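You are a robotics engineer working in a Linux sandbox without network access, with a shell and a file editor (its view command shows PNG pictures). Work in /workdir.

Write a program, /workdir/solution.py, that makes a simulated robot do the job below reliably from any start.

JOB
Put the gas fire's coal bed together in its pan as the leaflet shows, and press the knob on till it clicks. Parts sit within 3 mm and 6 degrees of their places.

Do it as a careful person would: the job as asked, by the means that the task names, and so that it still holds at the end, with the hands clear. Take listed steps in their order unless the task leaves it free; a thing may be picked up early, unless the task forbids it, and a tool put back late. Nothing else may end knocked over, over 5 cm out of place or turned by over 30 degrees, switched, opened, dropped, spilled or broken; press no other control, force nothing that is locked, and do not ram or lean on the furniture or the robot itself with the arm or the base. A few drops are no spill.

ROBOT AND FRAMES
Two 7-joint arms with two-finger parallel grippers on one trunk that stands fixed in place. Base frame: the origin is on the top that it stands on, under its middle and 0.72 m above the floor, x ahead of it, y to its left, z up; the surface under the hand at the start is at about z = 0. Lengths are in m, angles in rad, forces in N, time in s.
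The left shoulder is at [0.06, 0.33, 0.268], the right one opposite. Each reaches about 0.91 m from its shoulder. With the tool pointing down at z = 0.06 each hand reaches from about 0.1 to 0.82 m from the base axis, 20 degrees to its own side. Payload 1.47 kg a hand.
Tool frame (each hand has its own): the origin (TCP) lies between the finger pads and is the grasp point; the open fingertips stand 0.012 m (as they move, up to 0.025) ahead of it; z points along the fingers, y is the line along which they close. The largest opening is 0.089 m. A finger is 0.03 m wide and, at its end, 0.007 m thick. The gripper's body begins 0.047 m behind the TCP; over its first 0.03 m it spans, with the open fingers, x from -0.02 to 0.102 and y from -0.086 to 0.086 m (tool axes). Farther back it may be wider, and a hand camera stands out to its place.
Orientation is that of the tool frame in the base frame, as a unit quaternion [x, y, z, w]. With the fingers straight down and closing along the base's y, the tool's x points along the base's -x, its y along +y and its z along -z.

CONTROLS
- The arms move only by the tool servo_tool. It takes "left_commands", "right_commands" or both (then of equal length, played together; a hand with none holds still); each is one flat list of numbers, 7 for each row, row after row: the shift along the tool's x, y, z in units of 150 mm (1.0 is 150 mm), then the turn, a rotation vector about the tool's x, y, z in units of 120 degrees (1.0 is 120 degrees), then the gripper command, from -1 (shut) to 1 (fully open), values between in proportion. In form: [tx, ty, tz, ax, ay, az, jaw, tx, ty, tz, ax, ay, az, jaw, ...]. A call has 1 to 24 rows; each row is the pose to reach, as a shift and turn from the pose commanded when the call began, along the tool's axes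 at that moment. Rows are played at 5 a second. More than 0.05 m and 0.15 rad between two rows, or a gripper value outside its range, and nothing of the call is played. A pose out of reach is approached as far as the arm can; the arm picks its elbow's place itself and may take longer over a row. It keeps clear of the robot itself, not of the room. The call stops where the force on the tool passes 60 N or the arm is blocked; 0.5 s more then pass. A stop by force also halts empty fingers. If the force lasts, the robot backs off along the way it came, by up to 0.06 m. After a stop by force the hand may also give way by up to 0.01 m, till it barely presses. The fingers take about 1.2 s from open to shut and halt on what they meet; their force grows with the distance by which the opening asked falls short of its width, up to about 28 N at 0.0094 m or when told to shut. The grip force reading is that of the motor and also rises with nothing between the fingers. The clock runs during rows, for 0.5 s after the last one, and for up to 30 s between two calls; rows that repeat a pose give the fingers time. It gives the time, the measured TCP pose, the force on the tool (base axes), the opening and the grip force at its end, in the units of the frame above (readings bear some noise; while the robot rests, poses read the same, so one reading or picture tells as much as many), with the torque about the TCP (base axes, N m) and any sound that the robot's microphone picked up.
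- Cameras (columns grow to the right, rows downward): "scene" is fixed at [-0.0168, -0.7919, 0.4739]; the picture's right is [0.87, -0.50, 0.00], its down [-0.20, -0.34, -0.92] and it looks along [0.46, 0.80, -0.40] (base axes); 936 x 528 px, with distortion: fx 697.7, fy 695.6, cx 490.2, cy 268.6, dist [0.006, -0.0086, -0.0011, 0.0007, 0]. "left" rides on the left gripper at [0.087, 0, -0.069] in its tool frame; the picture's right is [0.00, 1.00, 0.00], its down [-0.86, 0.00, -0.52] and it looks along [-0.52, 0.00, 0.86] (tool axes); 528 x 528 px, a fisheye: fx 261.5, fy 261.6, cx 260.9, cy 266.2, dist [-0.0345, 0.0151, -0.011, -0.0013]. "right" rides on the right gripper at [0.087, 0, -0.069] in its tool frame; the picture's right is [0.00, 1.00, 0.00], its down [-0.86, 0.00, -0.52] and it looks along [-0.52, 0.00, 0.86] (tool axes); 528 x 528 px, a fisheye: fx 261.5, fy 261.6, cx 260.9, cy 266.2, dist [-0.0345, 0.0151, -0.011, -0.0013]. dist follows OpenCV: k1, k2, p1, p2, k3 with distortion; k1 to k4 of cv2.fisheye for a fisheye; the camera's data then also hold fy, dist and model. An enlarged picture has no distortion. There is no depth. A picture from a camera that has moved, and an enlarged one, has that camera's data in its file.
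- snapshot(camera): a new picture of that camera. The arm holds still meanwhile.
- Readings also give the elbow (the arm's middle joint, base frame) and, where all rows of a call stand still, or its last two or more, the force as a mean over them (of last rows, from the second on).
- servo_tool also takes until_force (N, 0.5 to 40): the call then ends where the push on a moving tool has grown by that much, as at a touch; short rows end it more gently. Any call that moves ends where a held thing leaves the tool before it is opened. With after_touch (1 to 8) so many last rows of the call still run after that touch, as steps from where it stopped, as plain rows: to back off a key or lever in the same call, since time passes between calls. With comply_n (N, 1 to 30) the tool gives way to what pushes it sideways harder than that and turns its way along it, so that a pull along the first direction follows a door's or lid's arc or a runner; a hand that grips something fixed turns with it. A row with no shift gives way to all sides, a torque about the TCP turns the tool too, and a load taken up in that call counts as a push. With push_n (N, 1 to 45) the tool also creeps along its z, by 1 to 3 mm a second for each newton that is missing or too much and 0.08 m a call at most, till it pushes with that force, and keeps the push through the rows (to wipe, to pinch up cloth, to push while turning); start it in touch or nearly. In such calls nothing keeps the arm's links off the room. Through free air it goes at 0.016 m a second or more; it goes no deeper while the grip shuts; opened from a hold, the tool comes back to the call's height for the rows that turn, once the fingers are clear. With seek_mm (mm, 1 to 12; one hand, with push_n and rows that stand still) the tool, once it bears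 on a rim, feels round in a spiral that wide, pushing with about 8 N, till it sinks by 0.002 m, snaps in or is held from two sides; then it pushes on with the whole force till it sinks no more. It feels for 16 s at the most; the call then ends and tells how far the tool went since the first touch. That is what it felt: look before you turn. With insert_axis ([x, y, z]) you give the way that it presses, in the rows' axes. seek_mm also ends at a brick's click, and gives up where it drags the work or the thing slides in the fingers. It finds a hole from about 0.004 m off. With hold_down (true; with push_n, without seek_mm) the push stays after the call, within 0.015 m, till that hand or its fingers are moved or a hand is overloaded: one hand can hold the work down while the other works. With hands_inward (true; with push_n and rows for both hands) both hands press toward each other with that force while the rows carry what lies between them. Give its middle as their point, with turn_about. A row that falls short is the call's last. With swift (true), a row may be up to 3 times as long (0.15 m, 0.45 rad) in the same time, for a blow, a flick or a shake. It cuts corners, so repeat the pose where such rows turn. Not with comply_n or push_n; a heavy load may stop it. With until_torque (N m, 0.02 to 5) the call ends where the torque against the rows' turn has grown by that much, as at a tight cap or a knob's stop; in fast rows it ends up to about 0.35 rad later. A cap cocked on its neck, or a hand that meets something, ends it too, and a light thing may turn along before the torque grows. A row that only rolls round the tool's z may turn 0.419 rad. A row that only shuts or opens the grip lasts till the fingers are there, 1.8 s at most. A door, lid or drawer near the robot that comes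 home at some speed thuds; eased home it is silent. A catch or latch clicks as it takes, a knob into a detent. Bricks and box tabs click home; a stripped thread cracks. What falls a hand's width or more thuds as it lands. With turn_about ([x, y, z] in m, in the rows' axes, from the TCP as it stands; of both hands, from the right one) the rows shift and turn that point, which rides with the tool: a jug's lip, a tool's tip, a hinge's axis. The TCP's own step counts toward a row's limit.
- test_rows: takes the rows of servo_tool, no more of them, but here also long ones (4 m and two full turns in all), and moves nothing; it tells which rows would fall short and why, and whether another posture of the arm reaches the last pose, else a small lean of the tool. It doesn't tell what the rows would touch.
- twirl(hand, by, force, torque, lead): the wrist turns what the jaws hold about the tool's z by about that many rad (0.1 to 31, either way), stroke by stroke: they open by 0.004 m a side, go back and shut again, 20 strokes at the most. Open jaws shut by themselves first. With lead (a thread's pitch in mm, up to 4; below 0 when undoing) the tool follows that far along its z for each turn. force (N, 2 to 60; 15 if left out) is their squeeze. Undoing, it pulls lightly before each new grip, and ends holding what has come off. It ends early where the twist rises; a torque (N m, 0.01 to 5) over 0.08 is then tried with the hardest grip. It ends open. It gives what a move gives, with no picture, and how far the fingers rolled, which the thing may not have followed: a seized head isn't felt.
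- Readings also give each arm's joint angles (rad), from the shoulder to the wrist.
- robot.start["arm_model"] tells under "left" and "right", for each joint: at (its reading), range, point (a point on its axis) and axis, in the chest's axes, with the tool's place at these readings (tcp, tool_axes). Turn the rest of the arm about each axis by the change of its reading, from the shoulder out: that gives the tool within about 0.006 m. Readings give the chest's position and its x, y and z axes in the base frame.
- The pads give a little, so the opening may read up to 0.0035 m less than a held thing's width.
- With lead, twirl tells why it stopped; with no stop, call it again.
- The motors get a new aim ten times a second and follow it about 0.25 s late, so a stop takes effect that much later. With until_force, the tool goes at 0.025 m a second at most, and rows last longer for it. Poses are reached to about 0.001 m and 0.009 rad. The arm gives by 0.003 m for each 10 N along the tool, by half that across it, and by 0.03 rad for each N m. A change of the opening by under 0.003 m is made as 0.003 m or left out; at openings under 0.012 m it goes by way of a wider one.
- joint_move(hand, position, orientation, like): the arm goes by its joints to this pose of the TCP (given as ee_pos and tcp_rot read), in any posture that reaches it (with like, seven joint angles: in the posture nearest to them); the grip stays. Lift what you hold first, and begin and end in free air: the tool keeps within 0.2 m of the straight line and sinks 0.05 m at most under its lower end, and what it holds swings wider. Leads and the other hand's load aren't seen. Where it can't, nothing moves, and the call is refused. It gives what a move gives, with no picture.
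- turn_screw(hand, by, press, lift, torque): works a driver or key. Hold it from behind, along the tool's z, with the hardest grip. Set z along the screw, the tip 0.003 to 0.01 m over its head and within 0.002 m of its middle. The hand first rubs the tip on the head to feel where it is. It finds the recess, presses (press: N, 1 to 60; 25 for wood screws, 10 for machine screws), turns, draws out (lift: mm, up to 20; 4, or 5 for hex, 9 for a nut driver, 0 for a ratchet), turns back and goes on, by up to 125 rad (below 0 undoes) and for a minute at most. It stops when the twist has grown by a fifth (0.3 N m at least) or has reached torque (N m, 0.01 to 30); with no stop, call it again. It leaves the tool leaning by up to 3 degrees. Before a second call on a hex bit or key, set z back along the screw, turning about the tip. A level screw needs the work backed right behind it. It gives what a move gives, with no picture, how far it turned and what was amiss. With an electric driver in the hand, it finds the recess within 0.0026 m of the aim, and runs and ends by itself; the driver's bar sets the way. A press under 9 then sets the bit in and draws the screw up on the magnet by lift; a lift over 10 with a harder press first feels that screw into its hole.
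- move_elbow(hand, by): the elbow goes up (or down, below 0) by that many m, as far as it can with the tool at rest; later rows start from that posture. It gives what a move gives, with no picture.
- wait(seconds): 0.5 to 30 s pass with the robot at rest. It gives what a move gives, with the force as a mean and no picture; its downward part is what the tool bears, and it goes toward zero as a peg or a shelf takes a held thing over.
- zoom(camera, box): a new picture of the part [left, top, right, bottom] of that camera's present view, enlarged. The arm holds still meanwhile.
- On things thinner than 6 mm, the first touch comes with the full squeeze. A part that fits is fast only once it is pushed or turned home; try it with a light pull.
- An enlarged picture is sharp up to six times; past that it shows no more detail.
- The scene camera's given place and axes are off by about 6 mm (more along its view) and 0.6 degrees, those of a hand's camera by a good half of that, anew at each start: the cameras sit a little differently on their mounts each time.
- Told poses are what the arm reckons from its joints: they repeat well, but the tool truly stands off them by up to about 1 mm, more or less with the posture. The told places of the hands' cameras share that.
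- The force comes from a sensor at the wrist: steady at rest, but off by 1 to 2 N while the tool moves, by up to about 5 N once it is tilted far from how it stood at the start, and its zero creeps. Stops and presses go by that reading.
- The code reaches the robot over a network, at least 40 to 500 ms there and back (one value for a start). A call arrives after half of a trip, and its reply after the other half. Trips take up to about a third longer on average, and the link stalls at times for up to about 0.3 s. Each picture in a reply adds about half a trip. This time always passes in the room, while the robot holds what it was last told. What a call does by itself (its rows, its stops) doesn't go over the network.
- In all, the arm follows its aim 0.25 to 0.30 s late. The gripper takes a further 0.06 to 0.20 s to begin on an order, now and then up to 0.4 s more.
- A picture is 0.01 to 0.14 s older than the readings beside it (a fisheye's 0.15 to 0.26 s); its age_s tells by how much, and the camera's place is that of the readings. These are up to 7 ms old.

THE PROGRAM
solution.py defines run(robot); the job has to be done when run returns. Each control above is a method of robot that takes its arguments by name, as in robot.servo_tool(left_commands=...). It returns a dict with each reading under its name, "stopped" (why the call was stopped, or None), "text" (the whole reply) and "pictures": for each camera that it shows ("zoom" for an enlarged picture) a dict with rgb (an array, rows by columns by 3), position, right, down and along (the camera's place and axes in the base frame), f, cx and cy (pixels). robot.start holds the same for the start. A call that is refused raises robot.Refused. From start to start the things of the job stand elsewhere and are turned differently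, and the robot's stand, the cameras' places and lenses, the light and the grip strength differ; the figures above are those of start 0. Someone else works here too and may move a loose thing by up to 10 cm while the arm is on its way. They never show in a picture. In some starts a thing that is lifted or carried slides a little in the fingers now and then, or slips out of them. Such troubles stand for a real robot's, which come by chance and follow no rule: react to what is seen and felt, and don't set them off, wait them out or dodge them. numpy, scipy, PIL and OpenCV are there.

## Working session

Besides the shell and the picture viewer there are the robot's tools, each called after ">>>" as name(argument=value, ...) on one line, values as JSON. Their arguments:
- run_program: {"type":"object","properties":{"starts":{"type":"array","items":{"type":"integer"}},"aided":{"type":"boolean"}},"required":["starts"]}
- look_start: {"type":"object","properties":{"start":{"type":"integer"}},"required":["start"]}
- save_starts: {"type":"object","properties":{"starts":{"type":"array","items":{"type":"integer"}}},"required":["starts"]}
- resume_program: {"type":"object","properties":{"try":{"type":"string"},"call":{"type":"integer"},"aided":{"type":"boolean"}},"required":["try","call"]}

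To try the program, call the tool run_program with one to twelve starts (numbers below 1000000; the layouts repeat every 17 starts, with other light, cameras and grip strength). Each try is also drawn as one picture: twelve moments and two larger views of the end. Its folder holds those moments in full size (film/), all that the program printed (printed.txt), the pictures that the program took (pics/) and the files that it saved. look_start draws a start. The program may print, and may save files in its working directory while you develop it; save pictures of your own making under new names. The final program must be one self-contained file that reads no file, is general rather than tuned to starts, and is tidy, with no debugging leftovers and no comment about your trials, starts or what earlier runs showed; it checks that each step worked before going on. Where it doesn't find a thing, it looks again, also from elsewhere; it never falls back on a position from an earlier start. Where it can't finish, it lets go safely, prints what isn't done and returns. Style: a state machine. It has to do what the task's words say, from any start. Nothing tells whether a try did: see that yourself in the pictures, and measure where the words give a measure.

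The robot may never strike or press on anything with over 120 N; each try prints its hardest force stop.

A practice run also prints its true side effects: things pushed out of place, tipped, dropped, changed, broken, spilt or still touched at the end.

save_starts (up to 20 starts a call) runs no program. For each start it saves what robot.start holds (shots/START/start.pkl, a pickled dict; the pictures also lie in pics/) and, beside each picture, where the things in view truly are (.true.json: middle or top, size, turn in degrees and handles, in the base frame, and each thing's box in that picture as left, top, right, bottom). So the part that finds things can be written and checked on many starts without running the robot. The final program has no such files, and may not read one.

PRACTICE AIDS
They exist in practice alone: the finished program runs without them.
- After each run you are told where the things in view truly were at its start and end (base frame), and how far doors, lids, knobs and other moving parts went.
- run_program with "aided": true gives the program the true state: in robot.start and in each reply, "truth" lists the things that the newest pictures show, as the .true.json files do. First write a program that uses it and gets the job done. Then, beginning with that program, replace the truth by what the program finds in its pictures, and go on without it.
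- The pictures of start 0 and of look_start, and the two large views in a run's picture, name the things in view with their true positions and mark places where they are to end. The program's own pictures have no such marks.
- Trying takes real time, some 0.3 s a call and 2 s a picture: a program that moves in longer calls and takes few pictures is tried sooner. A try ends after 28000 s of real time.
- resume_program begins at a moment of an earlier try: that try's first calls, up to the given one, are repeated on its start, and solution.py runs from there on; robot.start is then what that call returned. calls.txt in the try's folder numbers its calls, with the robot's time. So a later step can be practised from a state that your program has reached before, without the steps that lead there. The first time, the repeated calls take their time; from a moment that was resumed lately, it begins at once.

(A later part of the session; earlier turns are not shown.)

```bash
cd /workdir && sed -n 1,420p solution.py
```

```text
"""Lay the gas fire's coal bed in its pan in the leaflet's order, and press the knob on till it clicks.

Things are found by matching the edges of their shapes in pictures of the hands' cameras. The states (class Job):

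    start -> find_pan -> calibrate -> take_stock -> choose
    choose -> approach -> grasp -> lift -> carry -> align -> insert -> release -> check -> choose   (for each part)
    choose -> press -> inspect -> finish -> report

A part that was moved, has slid or is lost is found again (put_back, lost, locate, look_again, seek). One that can't
go straight to its seat goes by way of the other hand or of the table (hand_over, set_down, shove).
"""
import collections
import functools
import itertools
import math

import cv2
import numpy as np
from scipy.spatial import ConvexHull
from scipy.spatial.transform import Rotation

MM = 0.001
UP = np.array([0.0, 0.0, 1.0])


# ---------------------------------------------------------------- poses

def pose(t=(0, 0, 0), rotvec=(0, 0, 0)):
    T = np.eye(4)
    T[:3, :3] = cv2.Rodrigues(np.asarray(rotvec, float))[0]
    T[:3, 3] = t
    return T


def flat(x, y, z, yaw):
    return pose((x, y, z), (0, 0, yaw))


def inv(T):
    out = np.eye(4)
    out[:3, :3] = T[:3, :3].T
    out[:3, 3] = -T[:3, :3].T @ T[:3, 3]
    return out


def apply(T, P):
    return np.asarray(P, float) @ T[:3, :3].T + T[:3, 3]


def rotvec_of(T):
    return Rotation.from_matrix(T[:3, :3]).as_rotvec()


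def yaw_of(T):
    return math.atan2(T[1, 0], T[0, 0])


def lean_of(T):
    return math.acos(float(np.clip(T[2, 2], -1, 1)))


def wrap(a, period=2 * math.pi):
    return (a + period / 2) % period - period / 2


def shifted(T, d):
    out = T.copy()
    out[:3, 3] += d
    return out


def raised(T, height):
    return shifted(T, height * UP)


def backed(T, distance):
    """A tool's pose drawn back along the tool."""
    return T @ pose((0, 0, -distance))


def turned(x=0.0, y=0.0, z=0.0):
    """A turn by so many degrees about x, then y, then z."""
    return pose(rotvec=Rotation.from_euler("xyz", (x, y, z), degrees=True).as_rotvec())


def nudged(T, x, about):
    """T shifted by x[:3] and turned by x[3:6] about a point, all in the frame that T is given in."""
    return pose(about + x[:3], x[3:6]) @ shifted(T, -about)


def mm(length):
    return round(length / MM)


def unit(v):
    v = np.asarray(v, float)
    return v / (np.linalg.norm(v, axis=-1, keepdims=True) + 1e-12)


# ---------------------------------------------------------------- shapes

def box(x, y, z):
    """Corners of a box; each argument is a (low, high) pair in mm."""
    return np.array([[a, b, c] for a in x for b in y for c in z], float) * MM


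def ring(radius, z, x=0.0, y=0.0, n=24):
    a = np.arange(n) * 2 * math.pi / n
    return np.c_[x + radius * np.cos(a), y + radius * np.sin(a), np.full(n, float(z))] * MM


def rectangle(x, y, z):
    return np.array([[x[0], y[0], z], [x[1], y[0], z], [x[1], y[1], z], [x[0], y[1], z]], float) * MM


class Shape:
    """A rigid thing as convex solids and as points along the edges that a camera can see.

    A `pitted` one has many small dark holes in its faces; glare hides some of the edges of a `shiny` one."""

    def __init__(self, spacing=3.0, pitted=False, shiny=False):
        self.spacing, self.pitted, self.shiny = spacing * MM, pitted, shiny
        self.solids = []
        self.corners = np.zeros((0, 3))
        self.edges = np.zeros((0, 14))

    def edge(self, a, b, face_a, face_b, outline_only, weight):
        length = np.linalg.norm(b - a)
        n = max(1, round(length / self.spacing))
        t = (np.arange(n)[:, None] + 0.5) / n
        rest = np.r_[(b - a) / length, face_a, face_b, outline_only, weight * min(1.0, length / self.spacing)]
        self.edges = np.vstack([self.edges, np.c_[a + t * (b - a), np.tile(rest, (n, 1))]])

    def solid(self, points, weight=1.0, crease=0.6):
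        """Add a convex solid. Edges flatter than `crease` rad count only where they form the outline."""
        hull = ConvexHull(points)
        self.solids.append((points[hull.vertices], np.unique(hull.equations.round(7), axis=0)))
        self.corners = np.vstack([self.corners, points[hull.vertices]])
        for i, (triangle, others) in enumerate(zip(hull.simplices, hull.neighbors)):
            for k, j in enumerate(others):
                face_a, face_b = hull.equations[i, :3], hull.equations[j, :3]
                if j > i and face_a @ face_b < 0.9999 and weight > 0:
                    a, b = points[np.delete(triangle, k)]
                    self.edge(a, b, face_a, face_b, face_a @ face_b > math.cos(crease), weight)
        return self

    def mark(self, points, weight=1.0, pocket=False):
        """Add a closed line on a top face. The rim of a pocket counts only where it hides the pocket's wall."""
        for a, b in zip(points, np.roll(points, -1, axis=0)):
            wall = unit(np.cross(UP, b - a))
            wall *= np.sign(wall @ (points.mean(axis=0) - a))
            self.edge(a, b, UP, wall if pocket else UP, pocket, weight)
        return self

    def depth_of(self, points):
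        """How deep each point (own frame) lies inside the solids; below 0 outside."""
        return np.max([-(points @ planes[:, :3].T + planes[:, 3]).max(axis=1) for _, planes in self.solids], axis=0)

    def hides(self, eye, points, grow=0.0):
        """Which points (own frame) are hidden from the eye by the solids, grown by so many m."""
        hidden = np.zeros(len(points), bool)
        for _, planes in self.solids:
            at_eye = planes[:, :3] @ eye + planes[:, 3] - grow
            at_point = points @ planes[:, :3].T + planes[:, 3] - grow
            with np.errstate(divide="ignore", invalid="ignore"):
                cut = at_eye / (at_eye - at_point)
            enter = np.where((at_eye > 0) & (at_point <= 0), cut, 0.0).max(axis=1)
            leave = np.where((at_eye <= 0) & (at_point > 0), cut, 1.0).min(axis=1)
            hidden |= (enter < leave) & ~((at_eye > 0) & (at_point > 0)).any(axis=1)
        return hidden


# ---------------------------------------------------------------- the hand (tool frame)

FULL_OPENING, FINGER_HALF = 0.0889, 0.015
TOOL_DOWN = np.diag([1.0, -1.0, -1.0, 1.0])


def fingertip(opening):
    """How far the fingertips stand ahead of the TCP; the fingers swing on links."""
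    return math.sqrt(0.055 ** 2 - (0.035465 - (FULL_OPENING - opening) / 2) ** 2) - 0.030039


def tool_pose(point, heading, lean=0.0):
    """The tool pointing down with its camera toward `heading`; a positive lean brings the camera lower."""
    return flat(*point, heading) @ pose(rotvec=(0, lean, 0)) @ TOOL_DOWN


FINGER_BACK = ((7, 0), (7, 9), (8, 18), (13, 24), (15, 36), (21, 44), (29, 51), (37, 58), (42, 70))


@functools.lru_cache(maxsize=None)
def hand_points(opening_mm):
    """Points on the fingers, and points on the rest of the hand."""
    half, tip = opening_mm / 2, fingertip(opening_mm * MM) / MM
    outline = FINGER_BACK + ((0, 0), (0, 12), (0, 24))
    fingers = [[x, side * (half + out), tip - back]
               for side in (-1, 1) for x in (-15, -5, 5, 15) for out, back in outline]
    body = [[x, y, -47] for x in np.linspace(-30, 30, 6) for y in np.linspace(-55, 55, 10)]
    body += [[x, y, z] for z in (-70, -100, -130) for x in (-38, 0, 38) for y in (-58, -29, 0, 29, 58)]
    camera = [[x, y, z] for x, z in ((50, -80), (62, -72), (74, -64), (86, -58), (98, -52), (106, -64), (112, -78))
              for y in (-14, 0, 14)]
    wrist = np.vstack([ring(52, z, n=12) for z in (-160, -200, -240, -280)])
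    return np.array(fingers) * MM, np.vstack([np.array(body + camera) * MM, wrist])


@functools.lru_cache(maxsize=None)
def hand_screen(opening_mm):
    """What the hand hides from its own camera."""
    half, tip = opening_mm / 2, fingertip(opening_mm * MM) / MM
    shape = Shape().solid(box((-36, 36), (-58, 58), (-150, -51)), 0.0)
    for side in (-1, 1):
        for outline in (((0, 0), (8, 0), (15, 24), (15, 38), (0, 38)), ((0, 36), (17, 36), (44, 62), (-8, 80))):
            points = [[x, side * max(half + out, min(back / 5, 7)), tip - back]
                      for x in (-16, 16) for out, back in outline]
            shape.solid(np.array(points) * MM, 0.0)
    return shape


@functools.lru_cache(maxsize=None)
def hand_shape(opening_mm):
    """The whole hand with its camera and wrist, as something for the other hand to keep clear of."""
    shape = Shape().solid(box((36, 112), (-15, 15), (-95, -54)), 0.0)
    shape.solid(np.vstack([ring(54, z, n=12) for z in (-150, -300)]), 0.0)
    for corners, _ in hand_screen(opening_mm).solids:
        shape.solid(corners, 0.0)
    return shape


def open_fingers():
    """The outline of the fully opened fingers' ends."""
    shape = Shape(1.0)
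    for side in (-1, 1):
        shape.solid(box((-15, 15), (46.4 * side, 51.4 * side), (-30, 12)), crease=3)
        shape.solid(box((-14, 14), (44.4 * side, 46.4 * side), (-30, 11)), crease=3)
    shape.edges = shape.edges[shape.edges[:, 2] > -4 * MM]
    return shape


# ---------------------------------------------------------------- the kit (sizes in mm)

def block(half_x, half_y, height, bevel=0.3):
    return box((bevel - half_x, half_x - bevel), (bevel - half_y, half_y - bevel), (0, height - bevel))


def pan_shape():
    shape = Shape(4).solid(block(145, 85, 34))
    shape.solid(box((-205, -145), (-75, 60), (0, 5)), 0.3)
    shape.solid(box((-194, -162), (-65, -25), (5, 34)), 0.7)
    shape.solid(np.vstack([ring(11, z, -178, -45, 16) for z in (34, 44)]), 0.3)
    shape.solid(np.vstack([ring(4, z, -178, -45, 8) for z in (44, 57)]), 0.0)
    shape.solid(box((-183, -173), (-25, 40), (5, 24)), 0.0)
    pockets = [((-102, 102), (15.5, 69.5)), ((-102, 102), (-38.5, 3.5)), ((113, 131), (-38, 70)),
               ((-131, -113), (-38, 70)), ((80, 100), (-73.5, -59.5)), ((-100, -80), (-73.5, -59.5))]
    for x, y in pockets:
        shape.mark(rectangle(x, y, 34), 0.7, pocket=True)
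    return shape


def leaflet_shape():
    board = [[x, y + d, z] for x in (-210, 210) for y, z in ((-96, 2), (54, 265)) for d in (0, 3)]
    shape = Shape(10).solid(np.array(board) * MM)
    shape.solid(box((-210, 210), (-92, 96), (0, 3)), 0.0)
    prop = [[x, y, z] for x in (-190, 190) for y, z in ((-88, 3), (50, 3), (20, 190))]
    return shape.solid(np.array(prop) * MM, 0.0)


HOLES = (-0.064, 0.0, 0.064)


def support_shape():
    shape = Shape().solid(block(100, 25, 50, 0.4))
    for x in HOLES:
        shape.mark(ring(15.4, 50, x / MM), 0.8, pocket=True)
    return shape


def cheek_shape():
    outline = ((-51.7, 0), (51.7, 0), (51.7, 99.7), (20, 99.7), (-51.7, 48))
    shape = Shape().solid(np.array([[x, y, z] for x in (-6.8, 6.8) for y, z in outline]) * MM, crease=0.5)
    shape.edges[np.abs(shape.edges[:, 3]) > 0.9, 13] *= 3
    return shape


def fret_shape():
    shape = Shape(shiny=True)
    for z in ((16.2, 23.8), (50.2, 59.8)):
        shape.solid(box((-124.8, 124.8), (-4.8, 4.8), z))
    for side in (-1, 1):
        shape.solid(box((82 * side, 98 * side), (-4.8, 4.8), (0, 16)), 0.5)
        finial = [ring(r, z, 117 * side, n=12) for r, z in ((3, 60), (5, 65), (1, 73))]
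        shape.solid(np.vstack(finial), 3.0, crease=3)
    return shape


def coal_shape():
    lump = [[14.9, 4.6, 8.0], [-12.1, 10.2, 8.0], [13.4, -9.4, 8.0], [-2.3, -15.9, 8.0], [8.2, 14.2, 8.0],
            [-13.6, -10.4, 8.0], [18.4, 12.8, 13.5], [23.0, -1.0, 14.7], [-4.8, 21.8, 15.3], [11.3, -19.5, 15.3],
            [-19.6, 11.2, 15.5], [-22.7, -1.1, 15.6], [-9.1, -20.7, 18.1], [-21.7, 7.0, 27.0], [21.4, -7.4, 27.5],
            [-2.3, 21.8, 28.2], [0.9, 22.2, 28.5], [-2.8, -22.4, 29.4], [-5.4, -22.0, 29.5], [-19.6, -11.7, 29.6],
            [19.9, 10.5, 30.0], [-13.7, -1.2, 36.3], [14.2, -1.1, 39.0], [8.5, 10.2, 39.0], [-6.2, 11.7, 40.7],
            [-3.0, -13.1, 41.6]]
    shape = Shape(1.5).solid(np.array(lump) * MM, crease=3)
    shape.edges[shape.edges[:, 2] < 9.7 * MM, 13] *= 0.3
    return shape.solid(np.vstack([ring(11.4, 0, n=16), ring(12, 13, n=16)]), crease=3)


def knob_shape():
    body = np.vstack([ring(16.7, 0), ring(17.1, 3), ring(17.1, 19), ring(15.4, 22)])
    return Shape(1.5).solid(body, 0.6, crease=3).mark(ring(11.2, 22.3), 1.5)


Grip = collections.namedtuple("Grip", "tool width cost")
ALL_ROUND = range(0, 360, 15)


def grips(width, points, headings, leans, lie=np.eye(4), cost=0.0):
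    """Grips from above on a part that lies like `lie`, as poses of the tool in the part's frame.

    The points (mm, the best first) are for the fingertips' middle; headings and leans are in degrees."""
    found = []
    for point, heading, lean in itertools.product(np.array(points), np.radians(headings), np.radians(leans)):
        tips = apply(lie, point * MM) + FINGER_HALF * abs(math.sin(lean)) * UP
        tool = inv(lie) @ backed(tool_pose(tips, heading, lean), fingertip(width * MM))
        found.append(Grip(tool, width * MM, cost + 6 * abs(lean) + np.linalg.norm(point - points[0]) / 8))
    return found


class Kind:
    """A sort of thing. `turns` tells in how many turns about its upright it is the same (0: in any).

    Parts also have the `depth` of their seat, their grips, and `falls`: other ways than upright that they may lie."""

    def __init__(self, name, shape, turns=0, paints=(), depth=0, grips=(), falls=()):
        self.name, self.shape, self.turns, self.paints = name, shape, turns, paints
        self.depth, self.grips = depth * MM, grips
        self.lies = [self.resting(lie, 0.0) for lie in (np.eye(4), *falls)]
        low, high = shape.corners.min(axis=0), shape.corners.max(axis=0)
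        self.middle, self.half_size = (low + high) / 2, (high - low) / 2
        self.radius = np.linalg.norm(shape.corners - self.middle, axis=1).max()
        self.bulk = Shape().solid(shape.corners, 0.0)
        points = np.random.default_rng(0).uniform(low, high, (3000, 3))
        self.inner = points[shape.depth_of(points) > 3 * MM][:32]

    def lowest(self, where):
        return apply(where, self.shape.corners)[:, 2].min()

    def resting(self, where, height):
        return raised(where, height - self.lowest(where))

    def grips_at(self, where):
        return self.grips


class RoundKind(Kind):
    """A part that can be taken from any side: across its `waist`, with the fingertips a little past it."""

    def __init__(self, name, shape, paints, depth, width, waist, past, falls=()):
        super().__init__(name, shape, 0, paints, depth, (), falls)
        self.width, self.waist, self.past = width * MM, waist * MM, past * MM

    def grips_at(self, where):
        upright = lean_of(where) < 0.2
        first = yaw_of(where) if upright else math.atan2(where[1, 2], where[0, 2])
        floor = self.lowest(where) + (self.waist - self.past if upright else 0.003)
        leans = (0, -20, 15, 25, 35, -45, 50) if upright else (0, -15, 15, -30, 30, -45, -60)
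        found = []
        for heading, lean in itertools.product(first + np.radians(ALL_ROUND), np.radians(leans)):
            tips = backed(tool_pose(apply(where, self.waist * UP), heading, lean), -self.past)
            tips = raised(tips, max(0.0, floor + FINGER_HALF * abs(math.sin(lean)) - tips[2, 3]))
            tool = inv(where) @ backed(tips, fingertip(self.width))
            if self.waist > self.width / 2 or abs(tool[2, 1]) < 0.15:
                found.append(Grip(tool, self.width, 6 * abs(lean) + 10 * abs(tool[2, 1])))
        return found


def bar_grips(width, height, tips, offsets):
    upright = grips(width, [(x, 0, z) for z in tips for x in offsets], (0, 180), (0, -15, 20))
    on_side = [grips(height, [(x, side * (width / 2 - 10), height / 2) for x in (-45, 45)], (0, 180), (0, -25),
                     turned(x=-90 * side)) for side in (-1, 1)]
    return upright + on_side[0] + on_side[1]


def cheek_grips():
    """By its faces from any edge; lying flat, across the wedge that its slope makes with another edge."""
    found = grips(14, [(0, 14, 62), (0, 30, 68)], (90, 270), (0, -15, 15, 25, -35))
    for point, turn in (((0, 20, 45), 90), ((0, 8, 30), 180), ((0, -22, 25), 270), ((0, -2, 52), -36)):
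        found += grips(14, [point], (90, 270), (0, -25, 25), turned(x=turn), 6.0)
    for side in (-1, 1):
        lie = turned(y=90 * side)
        found += grips(69, [(4 * side, -30.8, 28.3)], (90 - 17.9 * side, 270 - 17.9 * side), (0,), lie)
        found += grips(56, [(4 * side, -49.8, 22.1)], (90 - 17.9 * side, 270 - 17.9 * side), (0,), lie, 5.0)
    return found


def fret_grips():
    """By its top rail, so that the camera sees both ends; lying flat, across its rails."""
    found = []
    for side in (-1, 1):
        found += grips(10, [(16 * side, 0, 40)], (90 - 90 * side,), (12,))
        found += grips(10, [(16 * side, 0, 41)], (90 - 90 * side,), (0, -15, 22), cost=6.0)
        found += grips(44, [(x, 2.5 * side, 38) for x in (-38, 38)], (0, 180), (0, -15), turned(x=-90 * side))
    return found


# Log brightness, red against blue and green against both, beside the gripper's grey; then their spreads.
PAPER = ((-0.05, 0.03, 0.00), (0.25, 0.10, 0.05))
STEEL = ((-0.40, -0.01, 0.00), (0.25, 0.10, 0.04))
SLATE = ((-0.72, 0.03, 0.00), (0.30, 0.11, 0.04))
BLACK = ((-1.25, 0.02, 0.00), (0.25, 0.11, 0.05))
CREAM = ((-0.15, 0.22, 0.05), (0.30, 0.11, 0.05))
CARD = ((-0.35, 0.27, 0.06), (0.35, 0.11, 0.05))
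BRICK = ((-0.85, 0.55, -0.08), (0.40, 0.21, 0.12))
BRASS = ((-0.35, 0.88, 0.26), (0.50, 0.33, 0.13))

PAN = Kind("burner pan", pan_shape(), 1, [STEEL])
LEAFLET = Kind("leaflet", leaflet_shape(), 1, [PAPER])
RACK = Kind("cheek rack", Shape().solid(block(55, 65, 22)), 2, [CARD, BRICK])
STAND = Kind("fret stand", Shape().solid(block(110, 25, 22)), 2, [CARD, BRASS])
PLAQUE = Kind("burner plaque", Shape(pitted=True).solid(block(100, 19, 26)), 2, [CREAM], 10,
```

```bash
cd /workdir && sed -n 420,900p solution.py
```

```text
PLAQUE = Kind("burner plaque", Shape(pitted=True).solid(block(100, 19, 26)), 2, [CREAM], 10,
              bar_grips(38, 26, (14,), (0, -25, 25, -50, 50)), [turned(y=12), turned(x=30), turned(x=90)])
SUPPORT = Kind("coal support", support_shape(), 2, [SLATE], 10,
               bar_grips(50, 50, (27, 34), (0, -20, 20)), [turned(y=12), turned(x=30), turned(x=90)])
CHEEK = Kind("side cheek", cheek_shape(), 1, [BRICK], 16, cheek_grips(),
             [turned(y=side * angle) for side in (-1, 1) for angle in (90, 65, 35, 115)] + [turned(x=-90)]
             + [turned(x=angle) @ turned(y=side * 90) for side in (-1, 1) for angle in (-25, 25)])
FRET = Kind("brass fret", fret_shape(), 2, [BRASS], 16, fret_grips(),
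            [turned(x=angle) for angle in (90, 65, 35, 115)] + [turned(x=90, y=angle) for angle in (-10, 10)]
            + [turned(y=8)])
COAL = RoundKind("moulded coal", coal_shape(), [BLACK], 8, 46, 24, 12)
KNOB = RoundKind("valve knob", knob_shape(), [BLACK, SLATE, BRASS], 14, 34, 11, 6, [turned(x=90), turned(x=180)])

# The holders that parts come in, with their places there; and all pairs of things of which one sits in the other.
HOLDER_FLOOR = 0.008
HOLDERS = {CHEEK: (RACK, [flat(x, 0, HOLDER_FLOOR, yaw) for x in (-0.03, 0.03) for yaw in (0, math.pi)]),
           FRET: (STAND, [flat(0, 0, HOLDER_FLOOR, 0)])}
SOCKETS = [{RACK, CHEEK}, {STAND, FRET}, {SUPPORT, COAL}]
SOCKETS += [{PAN, kind} for kind in (PLAQUE, SUPPORT, CHEEK, FRET, KNOB)]

# The leaflet's steps in their order: the part, and where its foot sits in the pan's frame.
STEPS = [(kind, pose(np.array(foot) * MM)) for kind, foot in (
    (PLAQUE, (0, -17.5, 24)), (SUPPORT, (0, 42.5, 24)), (CHEEK, (-122, 16, 18)), (CHEEK, (122, 16, 18)),
    (FRET, (0, -66.5, 18)), (COAL, (0, 42.5, 66)), (COAL, (-64, 42.5, 66)), (COAL, (64, 42.5, 66)),
    (KNOB, (-178, -45, 44)))]


class Thing:
    """A thing at its pose. `score` tells how well the pictures bore that out, from 0 to 1."""

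    def __init__(self, kind, where, score=0.0):
        self.kind, self.pose, self.score = kind, where, score

    @property
    def middle(self):
        return apply(self.pose, self.kind.middle)

    @property
    def inner(self):
        return apply(self.pose, self.kind.inner)

    @property
    def surface(self):
        return apply(self.pose, self.kind.shape.edges[::3, :3])

    def gap(self, points):
        """A lower bound of the distance from these points to the thing; below 0 inside it."""
        own = apply(inv(self.pose), points)
        far = (np.abs(own - self.kind.middle) - self.kind.half_size).max(axis=1)
        own = own[far < 0.04]
        if not len(own):
            return far.min()
        return -(self.kind.bulk if self.kind is FRET else self.kind.shape).depth_of(own).max()


# ---------------------------------------------------------------- pictures

CHROMA_GAIN = 2.2
LENS_RADIUS, GRIPPER_PATCH = 266, np.s_[460:500, 200:320]


class View:
    """One picture of a hand's fisheye camera. `told` is the camera's pose as the robot reports it."""

    def __init__(self, picture, arm, tool, opening):
        self.arm, self.tool, self.opening = arm, tool, opening
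        self.size = np.array(picture["rgb"].shape[1::-1])
        axes = np.array([picture["right"], picture["down"], picture["along"]], float).T
        self.told = pose(picture["position"], Rotation.from_matrix(axes).as_rotvec())
        self.f, self.dist = np.array([picture["f"], picture["fy"]], float), picture["dist"]
        self.centre = np.array([picture["cx"], picture["cy"]], float)
        log = np.log(cv2.GaussianBlur(picture["rgb"].astype(np.float32), (0, 0), 0.8) + 16.0)
        r, g, b = cv2.split(log)
        chroma = [cv2.GaussianBlur(c, (0, 0), 0.8) * CHROMA_GAIN for c in ((r - b) / 2.45, (2 * g - r - b) / 4.24)]
        self.colour = cv2.merge([(r + g + b) / 3] + chroma)
        arm.grey = np.median(self.colour[GRIPPER_PATCH].reshape(-1, 3), axis=0)
        self.colour -= arm.grey

    @property
    def camera(self):
        return self.told @ self.arm.mount

    def project(self, P):
        """Pixels of points given in the camera's frame."""
        x, y, k = P[..., 0], P[..., 1], self.dist
        r = np.hypot(x, y) + 1e-12
        angle = np.arctan2(r, P[..., 2])
        s = np.minimum(angle, 1.3) ** 2
        scale = angle * (1 + s * (k[0] + s * (k[1] + s * (k[2] + s * k[3])))) / r
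        return np.stack([x * scale, y * scale], axis=-1) * self.f + self.centre

    def shows(self, uv, margin=3.0):
        in_frame = ((uv > margin) & (uv < self.size - 1 - margin)).all(axis=-1)
        return in_frame & (np.linalg.norm(uv - self.centre, axis=-1) < LENS_RADIUS - margin)

    def sample(self, uv):
        uv = uv.astype(np.float32)
        return cv2.remap(self.colour, uv[..., 0], uv[..., 1], cv2.INTER_LINEAR, borderMode=cv2.BORDER_REPLICATE)


def visible_edges(view, shape, relative, screens=()):
    """Edge rows of a shape that the view shows, and whether each is part of the outline.

    `relative` takes the shape's frame to the camera's; screens are (shape, relative) of things in the way."""
    eye = inv(relative)[:3, 3]
    e = shape.edges
    sight = unit(eye - e[:, :3])
    a, b = (e[:, 6:9] * sight).sum(1), (e[:, 9:12] * sight).sum(1)
    outline = (a > 0) != (b > 0)
    keep = outline | ((a > 0.04) & (b > 0.04) & (e[:, 12] == 0))
    keep &= np.abs((e[:, 3:6] * sight).sum(1)) < 0.985
    seen = apply(relative, e[:, :3])
    keep &= (seen[:, 2] > 0.01) & view.shows(view.project(seen))
    index = np.flatnonzero(keep)
    index = index[~shape.hides(eye, e[index, :3] + 0.7 * MM * sight[index], -0.05 * MM)]
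    for other, other_relative in screens:
        back = inv(other_relative)
        towards = apply(back @ relative, e[index, :3] + 2.5 * MM * sight[index])
        index = index[~other.hides(back[:3, 3], towards, 0.8 * MM)]
    return e[index], outline[index]


def edge_pixels(view, edges, relative):
    """Pixel, unit normal in the picture and pixels per metre of each edge point."""
    seen = apply(relative, edges[:, :3])
    uv = view.project(seen)
    along = unit(view.project(seen + 0.2 * MM * edges[:, 3:6] @ relative[:3, :3].T) - uv)
    return uv, np.c_[-along[:, 1], along[:, 0]], view.f[0] / np.linalg.norm(seen, axis=1)


def edge_peaks(view, uv, normal, reach, pitch, merge, count=3):
    """The strongest colour steps across each edge point: offsets in pixels and strengths.

    Each is read on five lines, as many pixels apart as `pitch` says, of which `merge` makes one."""
    half = int(np.clip(math.ceil(reach), 3, 60)) + 1
    steps = np.arange(-half, half + 1.0)
    along = np.c_[normal[:, 1], -normal[:, 0]] * pitch[:, None]
    line = uv[:, None] + steps[None, :, None] * normal[:, None]
    profile = merge([view.sample(line + i * along[:, None]) for i in range(-2, 3)], axis=0)
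    strength = np.linalg.norm(profile[:, 2:] - profile[:, :-2], axis=2) / 2
    left, mid, right = strength[:, :-2], strength[:, 1:-1], strength[:, 2:]
    peak = np.where((mid > left) & (mid >= right), mid, 0.0)
    offset = steps[2:-2] + 0.5 * (left - right) / np.minimum(left - 2 * mid + right, -1e-6)
    best = np.argsort(-peak, axis=1)[:, :count]
    return np.take_along_axis(offset, best, 1), np.take_along_axis(peak, best, 1)


class Sighting:
    """A shape in one view. `relative(x)` gives its pose in the camera's frame for the unknowns x."""

    def __init__(self, view, shape, relative, screens=()):
        self.view, self.shape, self.relative, self.screens = view, shape, relative, screens

    def measure(self, x, reach):
        relative = self.relative(x)
        self.edges, self.outline = visible_edges(self.view, self.shape, relative, self.screens)
        if len(self.edges):
            self.uv, self.normal, self.scale = edge_pixels(self.view, self.edges, relative)
            reach, pitch = reach * self.scale.max() + 2, np.maximum(1.5, 0.5 * self.shape.spacing * self.scale)
            merge = np.max if self.shape.pitted else np.mean
            self.offsets, self.strength = edge_peaks(self.view, self.uv, self.normal, reach, pitch, merge)

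    def moved(self, x):
        """How far each edge point has gone across its edge since it was measured, in pixels."""
        uv = self.view.project(apply(self.relative(x), self.edges[:, :3]))
        return ((uv - self.uv) * self.normal).sum(1)

    def match(self, x, slack):
        """Gap (m) to the best colour step for each edge point, and the trust in it."""
        gaps = (self.offsets - self.moved(x)[:, None]) / self.scale[:, None]
        slack = np.hypot(slack, 0.7 / self.scale)[:, None]
        clear = self.strength ** 2 / (self.strength ** 2 + 0.018 ** 2)
        trust = clear * np.exp(-0.5 * (gaps / slack) ** 2)
        best = np.argmax(trust * np.sqrt(self.strength), axis=1)[:, None]
        return np.take_along_axis(gaps, best, 1)[:, 0], np.take_along_axis(trust, best, 1)[:, 0]

    def support(self, x):
        """The share of the edges that the picture bears out; the outline and its worst direction count most."""
        trust = self.match(x, 0.6 * MM)[1] * (1.15 if self.shape.shiny else 1.0)
        weight = self.edges[:, 13] * np.where(self.outline, 1.0, 0.4)
        angles = np.arange(12) * math.pi / 12
        facing = (self.normal @ [np.cos(angles), np.sin(angles)]) ** 6 * weight[:, None]
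        overall = trust @ weight / weight.sum()
        return math.sqrt(overall * ((trust @ facing + overall) / (facing.sum(axis=0) + 1)).min())


class Fit:
    """Least squares over edge matches, from coarse to fine. The unknowns start at 0 with the given spreads."""

    def __init__(self, sightings, spread, reaches=(6, 3, 1.5), start=None):
        spread = np.asarray(spread, float)
        self.x = np.zeros(len(spread)) if start is None else np.array(start, float)
        self.spread = spread
        for reach in np.array(reaches) * MM:
            for s in sightings:
                s.measure(self.x, reach)
            seen = [s for s in sightings if len(s.edges)]
            slopes = [self.slope(s) for s in seen]
            for slack in (0.6 * reach, 0.45 * reach, 0.3 * reach, 0.3 * reach):
                self.step(seen, slopes, slack)
        self.score = sum(s.support(self.x) * s.edges[:, 13].sum() for s in seen)
        self.score /= sum(s.edges[:, 13].sum() for s in seen) + 1e-9

    def slope(self, s):
        base = s.moved(self.x)
        return np.stack([s.moved(self.x + 1e-5 * d) - base for d in np.eye(len(self.x))], 1) / 1e-5 / s.scale[:, None]

    def step(self, seen, slopes, slack):
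        H, g = np.diag(self.spread ** -2.0), -self.x / self.spread ** 2
        for s, J in zip(seen, slopes):
            gap, trust = s.match(self.x, slack)
            w = trust * s.edges[:, 13] / ((0.8 * MM) ** 2 + (1.5 / s.scale) ** 2)
            H = H + J.T @ (J * w[:, None])
            g = g + J.T @ (w * gap)
        self.x = self.x + np.linalg.solve(H, g)


# ---------------------------------------------------------------- finding things

GRAIN, MAP_HALF = 0.002, 1.2
EDGE_SAMPLES = 110
BLANK, CLEAR_EDGE = 0.3, 0.62
PLAIN, SURE, GOOD, FAIR, FAINT = 0.8, 0.68, 0.52, 0.42, 0.25

# How far a thing may be from where it is thought to be: shifts and turns along and about x, y and z.
RESTING = np.array([8, 8, 1.5, 0.1, 0.1, 150]) * MM
LOOSE = np.array([8, 8, 8, 120, 120, 150]) * MM
IN_HAND = np.array([3, 1, 9, 15, 110, 15]) * MM
IN_SEAT = np.array([1.5, 1.5, 1.0, 4, 4, 20]) * MM
PAN_DRIFT = np.array([2, 2, 1.5, 2, 2, 8]) * MM


def likeness(colours, paints):
    """How well colours match one of these paints, from 0 to 1."""
    off = np.min([(((colours - mean) / spread) ** 2).sum(axis=-1) for mean, spread in paints], axis=0)
    return 1 / (1 + (off / 6) ** 2)


def screens_for(view, thing, others):
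    """What may hide parts of a thing in a view: the hand, and other things near the line of sight."""
    eye, back = view.camera[:3, 3], inv(view.camera)
    screens = [(hand_screen(mm(view.opening)), back @ view.tool)]
    sight = unit(thing.middle - eye)
    for other in others:
        if np.linalg.norm(np.cross(other.middle - eye, sight)) < other.kind.radius + thing.kind.radius:
            screens.append((other.kind.shape, back @ other.pose))
    return screens


def paint_match(view, thing, screens):
    """How well the picture has the thing's colour where it should be, and the share of it that is in view."""
    points = apply(inv(view.camera) @ thing.pose, thing.kind.inner)
    uv = view.project(points)
    seen = view.shows(uv) & (points[:, 2] > 0.01)
    for shape, relative in screens:
        seen &= ~shape.hides(inv(relative)[:3, 3], apply(inv(relative), points))
    if not seen.any():
        return 0.0, 0.0
    return float(likeness(view.sample(uv[None, seen])[0], thing.kind.paints).mean()), float(seen.mean())


def refine(views, thing, others, spread=RESTING, reaches=(8, 4, 2, 1.5), by_paint=1.0):
    """The thing moved to where its edges match the views best. Its colour counts `by_paint` in its score."""
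    def moved(x):
        return nudged(thing.pose, x, thing.middle)

    if not views:
        return Thing(thing.kind, thing.pose)
    sightings = [Sighting(view, thing.kind.shape, lambda x, back=inv(view.camera): back @ moved(x),
                          screens_for(view, thing, others)) for view in views]
    fit = Fit(sightings, spread, reaches)
    found = Thing(thing.kind, moved(fit.x))
    paint, share = np.array([paint_match(s.view, found, s.screens) for s in sightings]).T
    painted = min(1.0, 1.4 * (paint @ share) / (share.sum() + 1e-9)) * min(1.0, 3 * share.sum())
    found.score = fit.score * (1 - by_paint * (1 - painted))
    return found


def best_of(views, guesses, others, spread=RESTING, reaches=(5, 3, 1.5), by_paint=0.6):
    fits = (refine(views, guess, others, spread, reaches, by_paint) for guess in guesses)
    return max(fits, key=lambda thing: thing.score)


def round_about(views, thing, others):
    """The best match of a thing that stands on the table, sought on all sides of where it seems to be."""
    for radius in (40, 20, 10):
        starts = [Thing(thing.kind, shifted(thing.pose, step)) for step in ring(radius, 0, n=6)]
        thing = best_of(views, [thing] + starts, others, RESTING * (2, 2, 1, 1, 1, 1), (12, 6, 3, 1.5), 1.0)
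    return thing


def borne_out(views, thing, others, weigh):
    """How much more of some of a thing's edges the views bear out than they would on a blank face."""
    total = 0.0
    for view in views:
        sighting = Sighting(view, thing.kind.shape, lambda x, v=view: inv(v.camera) @ thing.pose,
                            screens_for(view, thing, others))
        sighting.measure(None, 2 * MM)
        if len(sighting.edges):
            total += (sighting.match(None, 1.2 * MM)[1] - BLANK) @ weigh(sighting.edges)
    return total


def holes_seen(views, support, others):
    return borne_out(views, support, others, lambda edges: edges[:, 12])


def lengthwise(views, thing, others, spread):
    """A part's long edges match just as well where it is not. Gives it at the place along them that matches best."""
    def ends_seen(part):
        return borne_out(views, part, others, lambda edges: edges[:, 13] * (np.abs(edges[:, 3:6] @ along) < 0.9))

    if not thing.kind.turns:
        return thing
    along = np.eye(3)[thing.kind.half_size.argmax()]
    rivals = [refine(views, Thing(thing.kind, thing.pose @ pose(step * along)), others, spread, (7, 3, 1.5), 0.6)
              for step in np.arange(-0.1, 0.105, 0.01)]
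    better = [rival for rival in rivals if rival.score > 1.1 * thing.score and ends_seen(rival) > ends_seen(thing)]
    return max(better, key=lambda rival: rival.score, default=thing)


def rolled_right(views, thing, others):
    """The support is square across, so only its holes tell which of its faces is which."""
    if thing.kind is not SUPPORT:
        return thing
    rolls = [Thing(SUPPORT, thing.pose @ nudged(pose(), np.r_[0, 0, 0, turn, 0, 0], SUPPORT.middle), thing.score)
             for turn in np.radians(range(0, 360, 90))]
    return max(rolls, key=lambda roll: holes_seen(views, roll, others) + roll.pose[2, 2])


def spun(thing, count=18):
    """A thing in several turns about the upright through its middle."""
    turns = np.outer(np.arange(count) * 2 * math.pi / count, (0, 0, 0, 0, 0, 1))
    return [Thing(thing.kind, nudged(thing.pose, turn, thing.middle)) for turn in turns]


def tumbled(views, thing, others):
    """The likeliest of all the ways in which a round part may have rolled over."""
    for turns in Rotation.random(2000, np.random.default_rng(0)).as_rotvec().reshape(5, -1, 3):
        starts = [Thing(thing.kind, nudged(thing.pose, np.r_[0, 0, 0, turn], thing.middle)) for turn in turns]
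        rough = [refine(views, start, others, LOOSE * (1, 1, 1, 2, 2, 2), (3,)) for start in starts]
        rough.sort(key=lambda found: -found.score)
        thing = best_of(views, [thing] + rough[:24], others, LOOSE, (4, 3, 3, 2, 1.5))
        if thing.score > SURE:
            break
    return thing


def settled(thing, table):
    """The thing put level into its holder or onto the table, or just onto the table, where it nearly lies so."""
    kind, axes = thing.kind, np.vstack([thing.pose[:3, :3].T, -thing.pose[:3, :3].T])
    upward, choices = axes[axes[:, 2].argmax()], [(thing.pose, table)]
    if upward[2] > math.cos(0.075):
        level = nudged(thing.pose, np.r_[0, 0, 0, np.cross(upward, UP)], thing.middle)
        floors = (HOLDER_FLOOR, 0.0) if kind in HOLDERS and lean_of(level) < 0.01 else (0.0,)
        choices = [(level, table + floor) for floor in floors] + choices
    for where, floor in choices:
        if abs(kind.lowest(where) - floor) < 0.005:
            return Thing(kind, kind.resting(where, floor), thing.score)
    return thing


def sighted_in_hand(view, kind, gripped, slide):
    """How far a held part has slid and tipped between the pads since it was gripped, and the score for that."""
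    back = inv(view.camera) @ view.tool
    screens = [(hand_screen(mm(view.opening)), back)]
    by_wedge = kind is CHEEK and view.opening > 0.03
    spread = IN_HAND * ((3, 5, 1, 15, 1, 15) if by_wedge else 1 if kind.turns else (0.7, 1, 1, 3, 1, 8))
    sighting = Sighting(view, kind.shape, lambda x: back @ nudged(gripped, x, np.zeros(3)), screens)
    down = unit(-view.tool[2, :3] * (1, 0, 1))
    fits = [Fit([sighting], spread, (5, 3, 1.5, 1.5), slide)]
    if by_wedge:
        fits += [Fit([sighting], spread, (8, 5, 3, 1.5), (0, 0.018 * roll, 0, roll, 0, twist))
                 for roll, twist in itertools.product(np.linspace(-0.3, 0.3, 5), repeat=2)]
    for pitches in ((0.0, -0.06, 0.06), np.arange(-0.6, 0.61, 0.08)):
        fits += [Fit([sighting], spread, (5, 3, 1.5, 1.5), np.r_[fall * down + pitch * pivot * UP, 0, pitch, 0])
                 for fall in (0, 0.005, 0.01, 0.016, 0.024) for pitch in pitches
                 for pivot in ((0.0, 0.06) if 0 < abs(pitch) < 0.1 and kind.radius > 0.1 else (0.0,))]
        fit = max(fits, key=lambda f: f.score - 0.02 * np.linalg.norm(f.x / spread) + 15 * min(0.0, f.x[:3] @ down))
        if fit.score > 0.72:
            break
    part = Thing(kind, view.tool @ nudged(gripped, fit.x, np.zeros(3)))
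    return fit.x, fit.score * min(1.0, 0.4 + 1.6 * paint_match(view, part, screens)[0])


def mount_by_fingers(views):
    """Where a camera sits on its hand, from the open fingers in its views."""
    sightings = [Sighting(view, open_fingers(), lambda x, v=view: inv(v.told @ pose(x)) @ v.tool) for view in views]
    fits = [Fit(sightings, (0.003, 0.003, 0.007), (5, 3, 1.5, 1), (0, 0, d * MM)) for d in (-14, -7, 0, 7, 14)]
    return pose(max(fits, key=lambda fit: fit.score).x)


def calibrate(views, pan, others):
    """How a camera is turned on its hand and where the pan is, from views of the pan and of the open fingers."""
    def back(x, view):
        return inv(view.camera @ pose(x[6:9], x[9:12]))

    sightings = []
    for view in views:
        sightings += [Sighting(view, PAN.shape, lambda x, v=view: back(x, v) @ nudged(pan.pose, x, pan.middle),
                               screens_for(view, pan, others)),
                      Sighting(view, open_fingers(), lambda x, v=view: back(x, v) @ v.tool)]
    spread = np.array([5, 5, 5, 0.3, 0.3, 20, 1, 1, 1, 5, 5, 5]) * MM
    fit = max((Fit(sightings, spread, (first, 4, 3, 2, 1.5, 1.5)) for first in (12, 6)), key=lambda fit: fit.score)
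    return pose(fit.x[6:9], fit.x[9:12]), Thing(PAN, nudged(pan.pose, fit.x, pan.middle), fit.score)


class Overhead:
    """A view redrawn on a level plane, with the direction of the edge at each place."""

    def __init__(self, view, height):
        self.view, self.eye = view, view.camera[:3, 3]
        self.height = min(height, self.eye[2] - 0.1)
        self.half = int(min(2.8 * (self.eye[2] - self.height), 0.56) / GRAIN)
        steps = np.arange(-self.half, self.half + 1) * GRAIN
        x, y = np.meshgrid(self.eye[0] + steps, self.eye[1] + steps)
        ground = np.stack([x, y, np.full_like(x, self.height)], axis=-1)
        uv = view.project(apply(inv(view.camera), ground))
        self.colour = view.sample(uv)
        coarse = apply(inv(view.tool), ground[::3, ::3])
        hidden = hand_screen(mm(view.opening)).hides(apply(inv(view.tool), self.eye), coarse.reshape(-1, 3), 2 * MM)
        hidden = cv2.resize(hidden.reshape(coarse.shape[:2]).astype(np.uint8), x.shape) > 0
        self.seen = (view.shows(uv, 6) & ~hidden).astype(np.float32)
        gx, gy = (cv2.Sobel(self.colour, cv2.CV_32F, *d, scale=1 / 8) for d in ((1, 0), (0, 1)))
        xx, yy, xy = (gx * gx).sum(2), (gy * gy).sum(2), (gx * gy).sum(2)
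        double_angle = cv2.merge([xx - yy, 2 * xy]) * (self.seen / (xx + yy + 0.035 ** 2))[..., None]
        double_angle = 1.6 * cv2.GaussianBlur(double_angle, (0, 0), 1.6)
        double_angle /= np.maximum(np.linalg.norm(double_angle, axis=2, keepdims=True), 1.0)
        self.edges = np.dstack([double_angle, self.seen])

    def sample(self, image, x, y, z):
        """The image's values for points given from the eye."""
        scale = float(self.height - self.eye[2]) / GRAIN / z
        return cv2.remap(image, x * scale + self.half, y * scale + self.half, cv2.INTER_NEAREST)

    def match(self, kind, paint, places, T):
        """How well a thing at pose T, shifted to each of the places, matches the edges and its colour."""
        e = kind.shape.edges
        pick = np.searchsorted(np.cumsum(e[:, 13]), (np.arange(EDGE_SAMPLES) + 0.5) / EDGE_SAMPLES * e[:, 13].sum())
        point, along, face_a, face_b = (e[pick, i:i + 3] @ T[:3, :3].T for i in (0, 3, 6, 9))
        point, outline_only = point + T[:3, 3] - self.eye, e[pick, 12] > 0
        point, along, face_a, face_b, places = (a.astype(np.float32) for a in (point, along, face_a, face_b, places))
        a, b = (places @ face[:, :2].T + (point * face).sum(1) < 0 for face in (face_a, face_b))
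        visible = (a != b) | (a & b & ~outline_only)
        x, y, z = places[:, :1] + point[:, 0], places[:, 1:] + point[:, 1], point[:, 2]
        u, v = along[:, 0] * z - x * along[:, 2], along[:, 1] * z - y * along[:, 2]
        found = self.sample(self.edges, x, y, z)
        agree = (found[..., 0] * (v * v - u * u) - 2 * found[..., 1] * u * v) / (u * u + v * v + 1e-9)
        weight = visible * np.where(a != b, np.float32(1.0), np.float32(0.5))
        edges = (agree * weight).sum(1) / np.maximum((found[..., 2] * weight).sum(1), 0.7 * weight.sum(1) + 1e-6)
        inner = (apply(T, kind.inner) - self.eye).astype(np.float32)
        colour = self.sample(paint, places[:, :1] + inner[:, 0], places[:, 1:] + inner[:, 1], inner[:, 2])
        return edges * np.minimum(1.0, 0.25 + colour.mean(axis=1))

    def candidates(self, kind, rest, allowed, count):
        """The likeliest poses of a thing that lies like `rest`, at places for which `allowed` holds."""
        paint = (likeness(self.colour, kind.paints) * self.seen).astype(np.float32)
        rest = shifted(rest, -apply(rest, kind.middle) * (1, 1, 0))
        middle = apply(rest, kind.middle)
        pitch = 0.004 + 0.02 * kind.radius
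        steps = np.arange(-self.half * GRAIN, self.half * GRAIN, pitch)
        x, y = np.meshgrid(self.eye[0] + steps, self.eye[1] + steps)
        near = cv2.GaussianBlur(paint, (0, 0), 0.15 * kind.radius / GRAIN)
        near = self.sample(near, *(np.float32(a) for a in (x - self.eye[0], y - self.eye[1], middle[2] - self.eye[2])))
        likely = (near > 0.2) & (np.hypot(x - self.eye[0], y - self.eye[1]) < 0.3 + 0.5 * kind.radius)
        places = np.c_[x[likely], y[likely]]
        places = places[allowed(np.c_[places, np.full(len(places), middle[2])])]
        if not len(places):
            return []
        span = math.pi if kind.turns == 2 and abs(rest[2, 0]) < 0.1 and lean_of(rest) < 0.1 else 2 * math.pi
        turns = math.ceil(span * kind.radius / pitch / 1.5)
        poses = [flat(0, 0, 0, span * i / turns) @ rest for i in range(turns)]
        scores = np.array([self.match(kind, paint, places, T) for T in poses])
        found = []
        while len(found) < count and scores.max() > 0.2:
            turn, place = np.unravel_index(scores.argmax(), scores.shape)
            found.append(Thing(kind, shifted(poses[turn], (*places[place], 0)), float(scores.max())))
            similar = np.abs(wrap((np.arange(turns) - turn) * span / turns, span)) < (0.5 if kind.turns else 4)
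            scores[np.ix_(similar, np.linalg.norm(places - places[place], axis=1) < 0.025)] = 0
        return found
```

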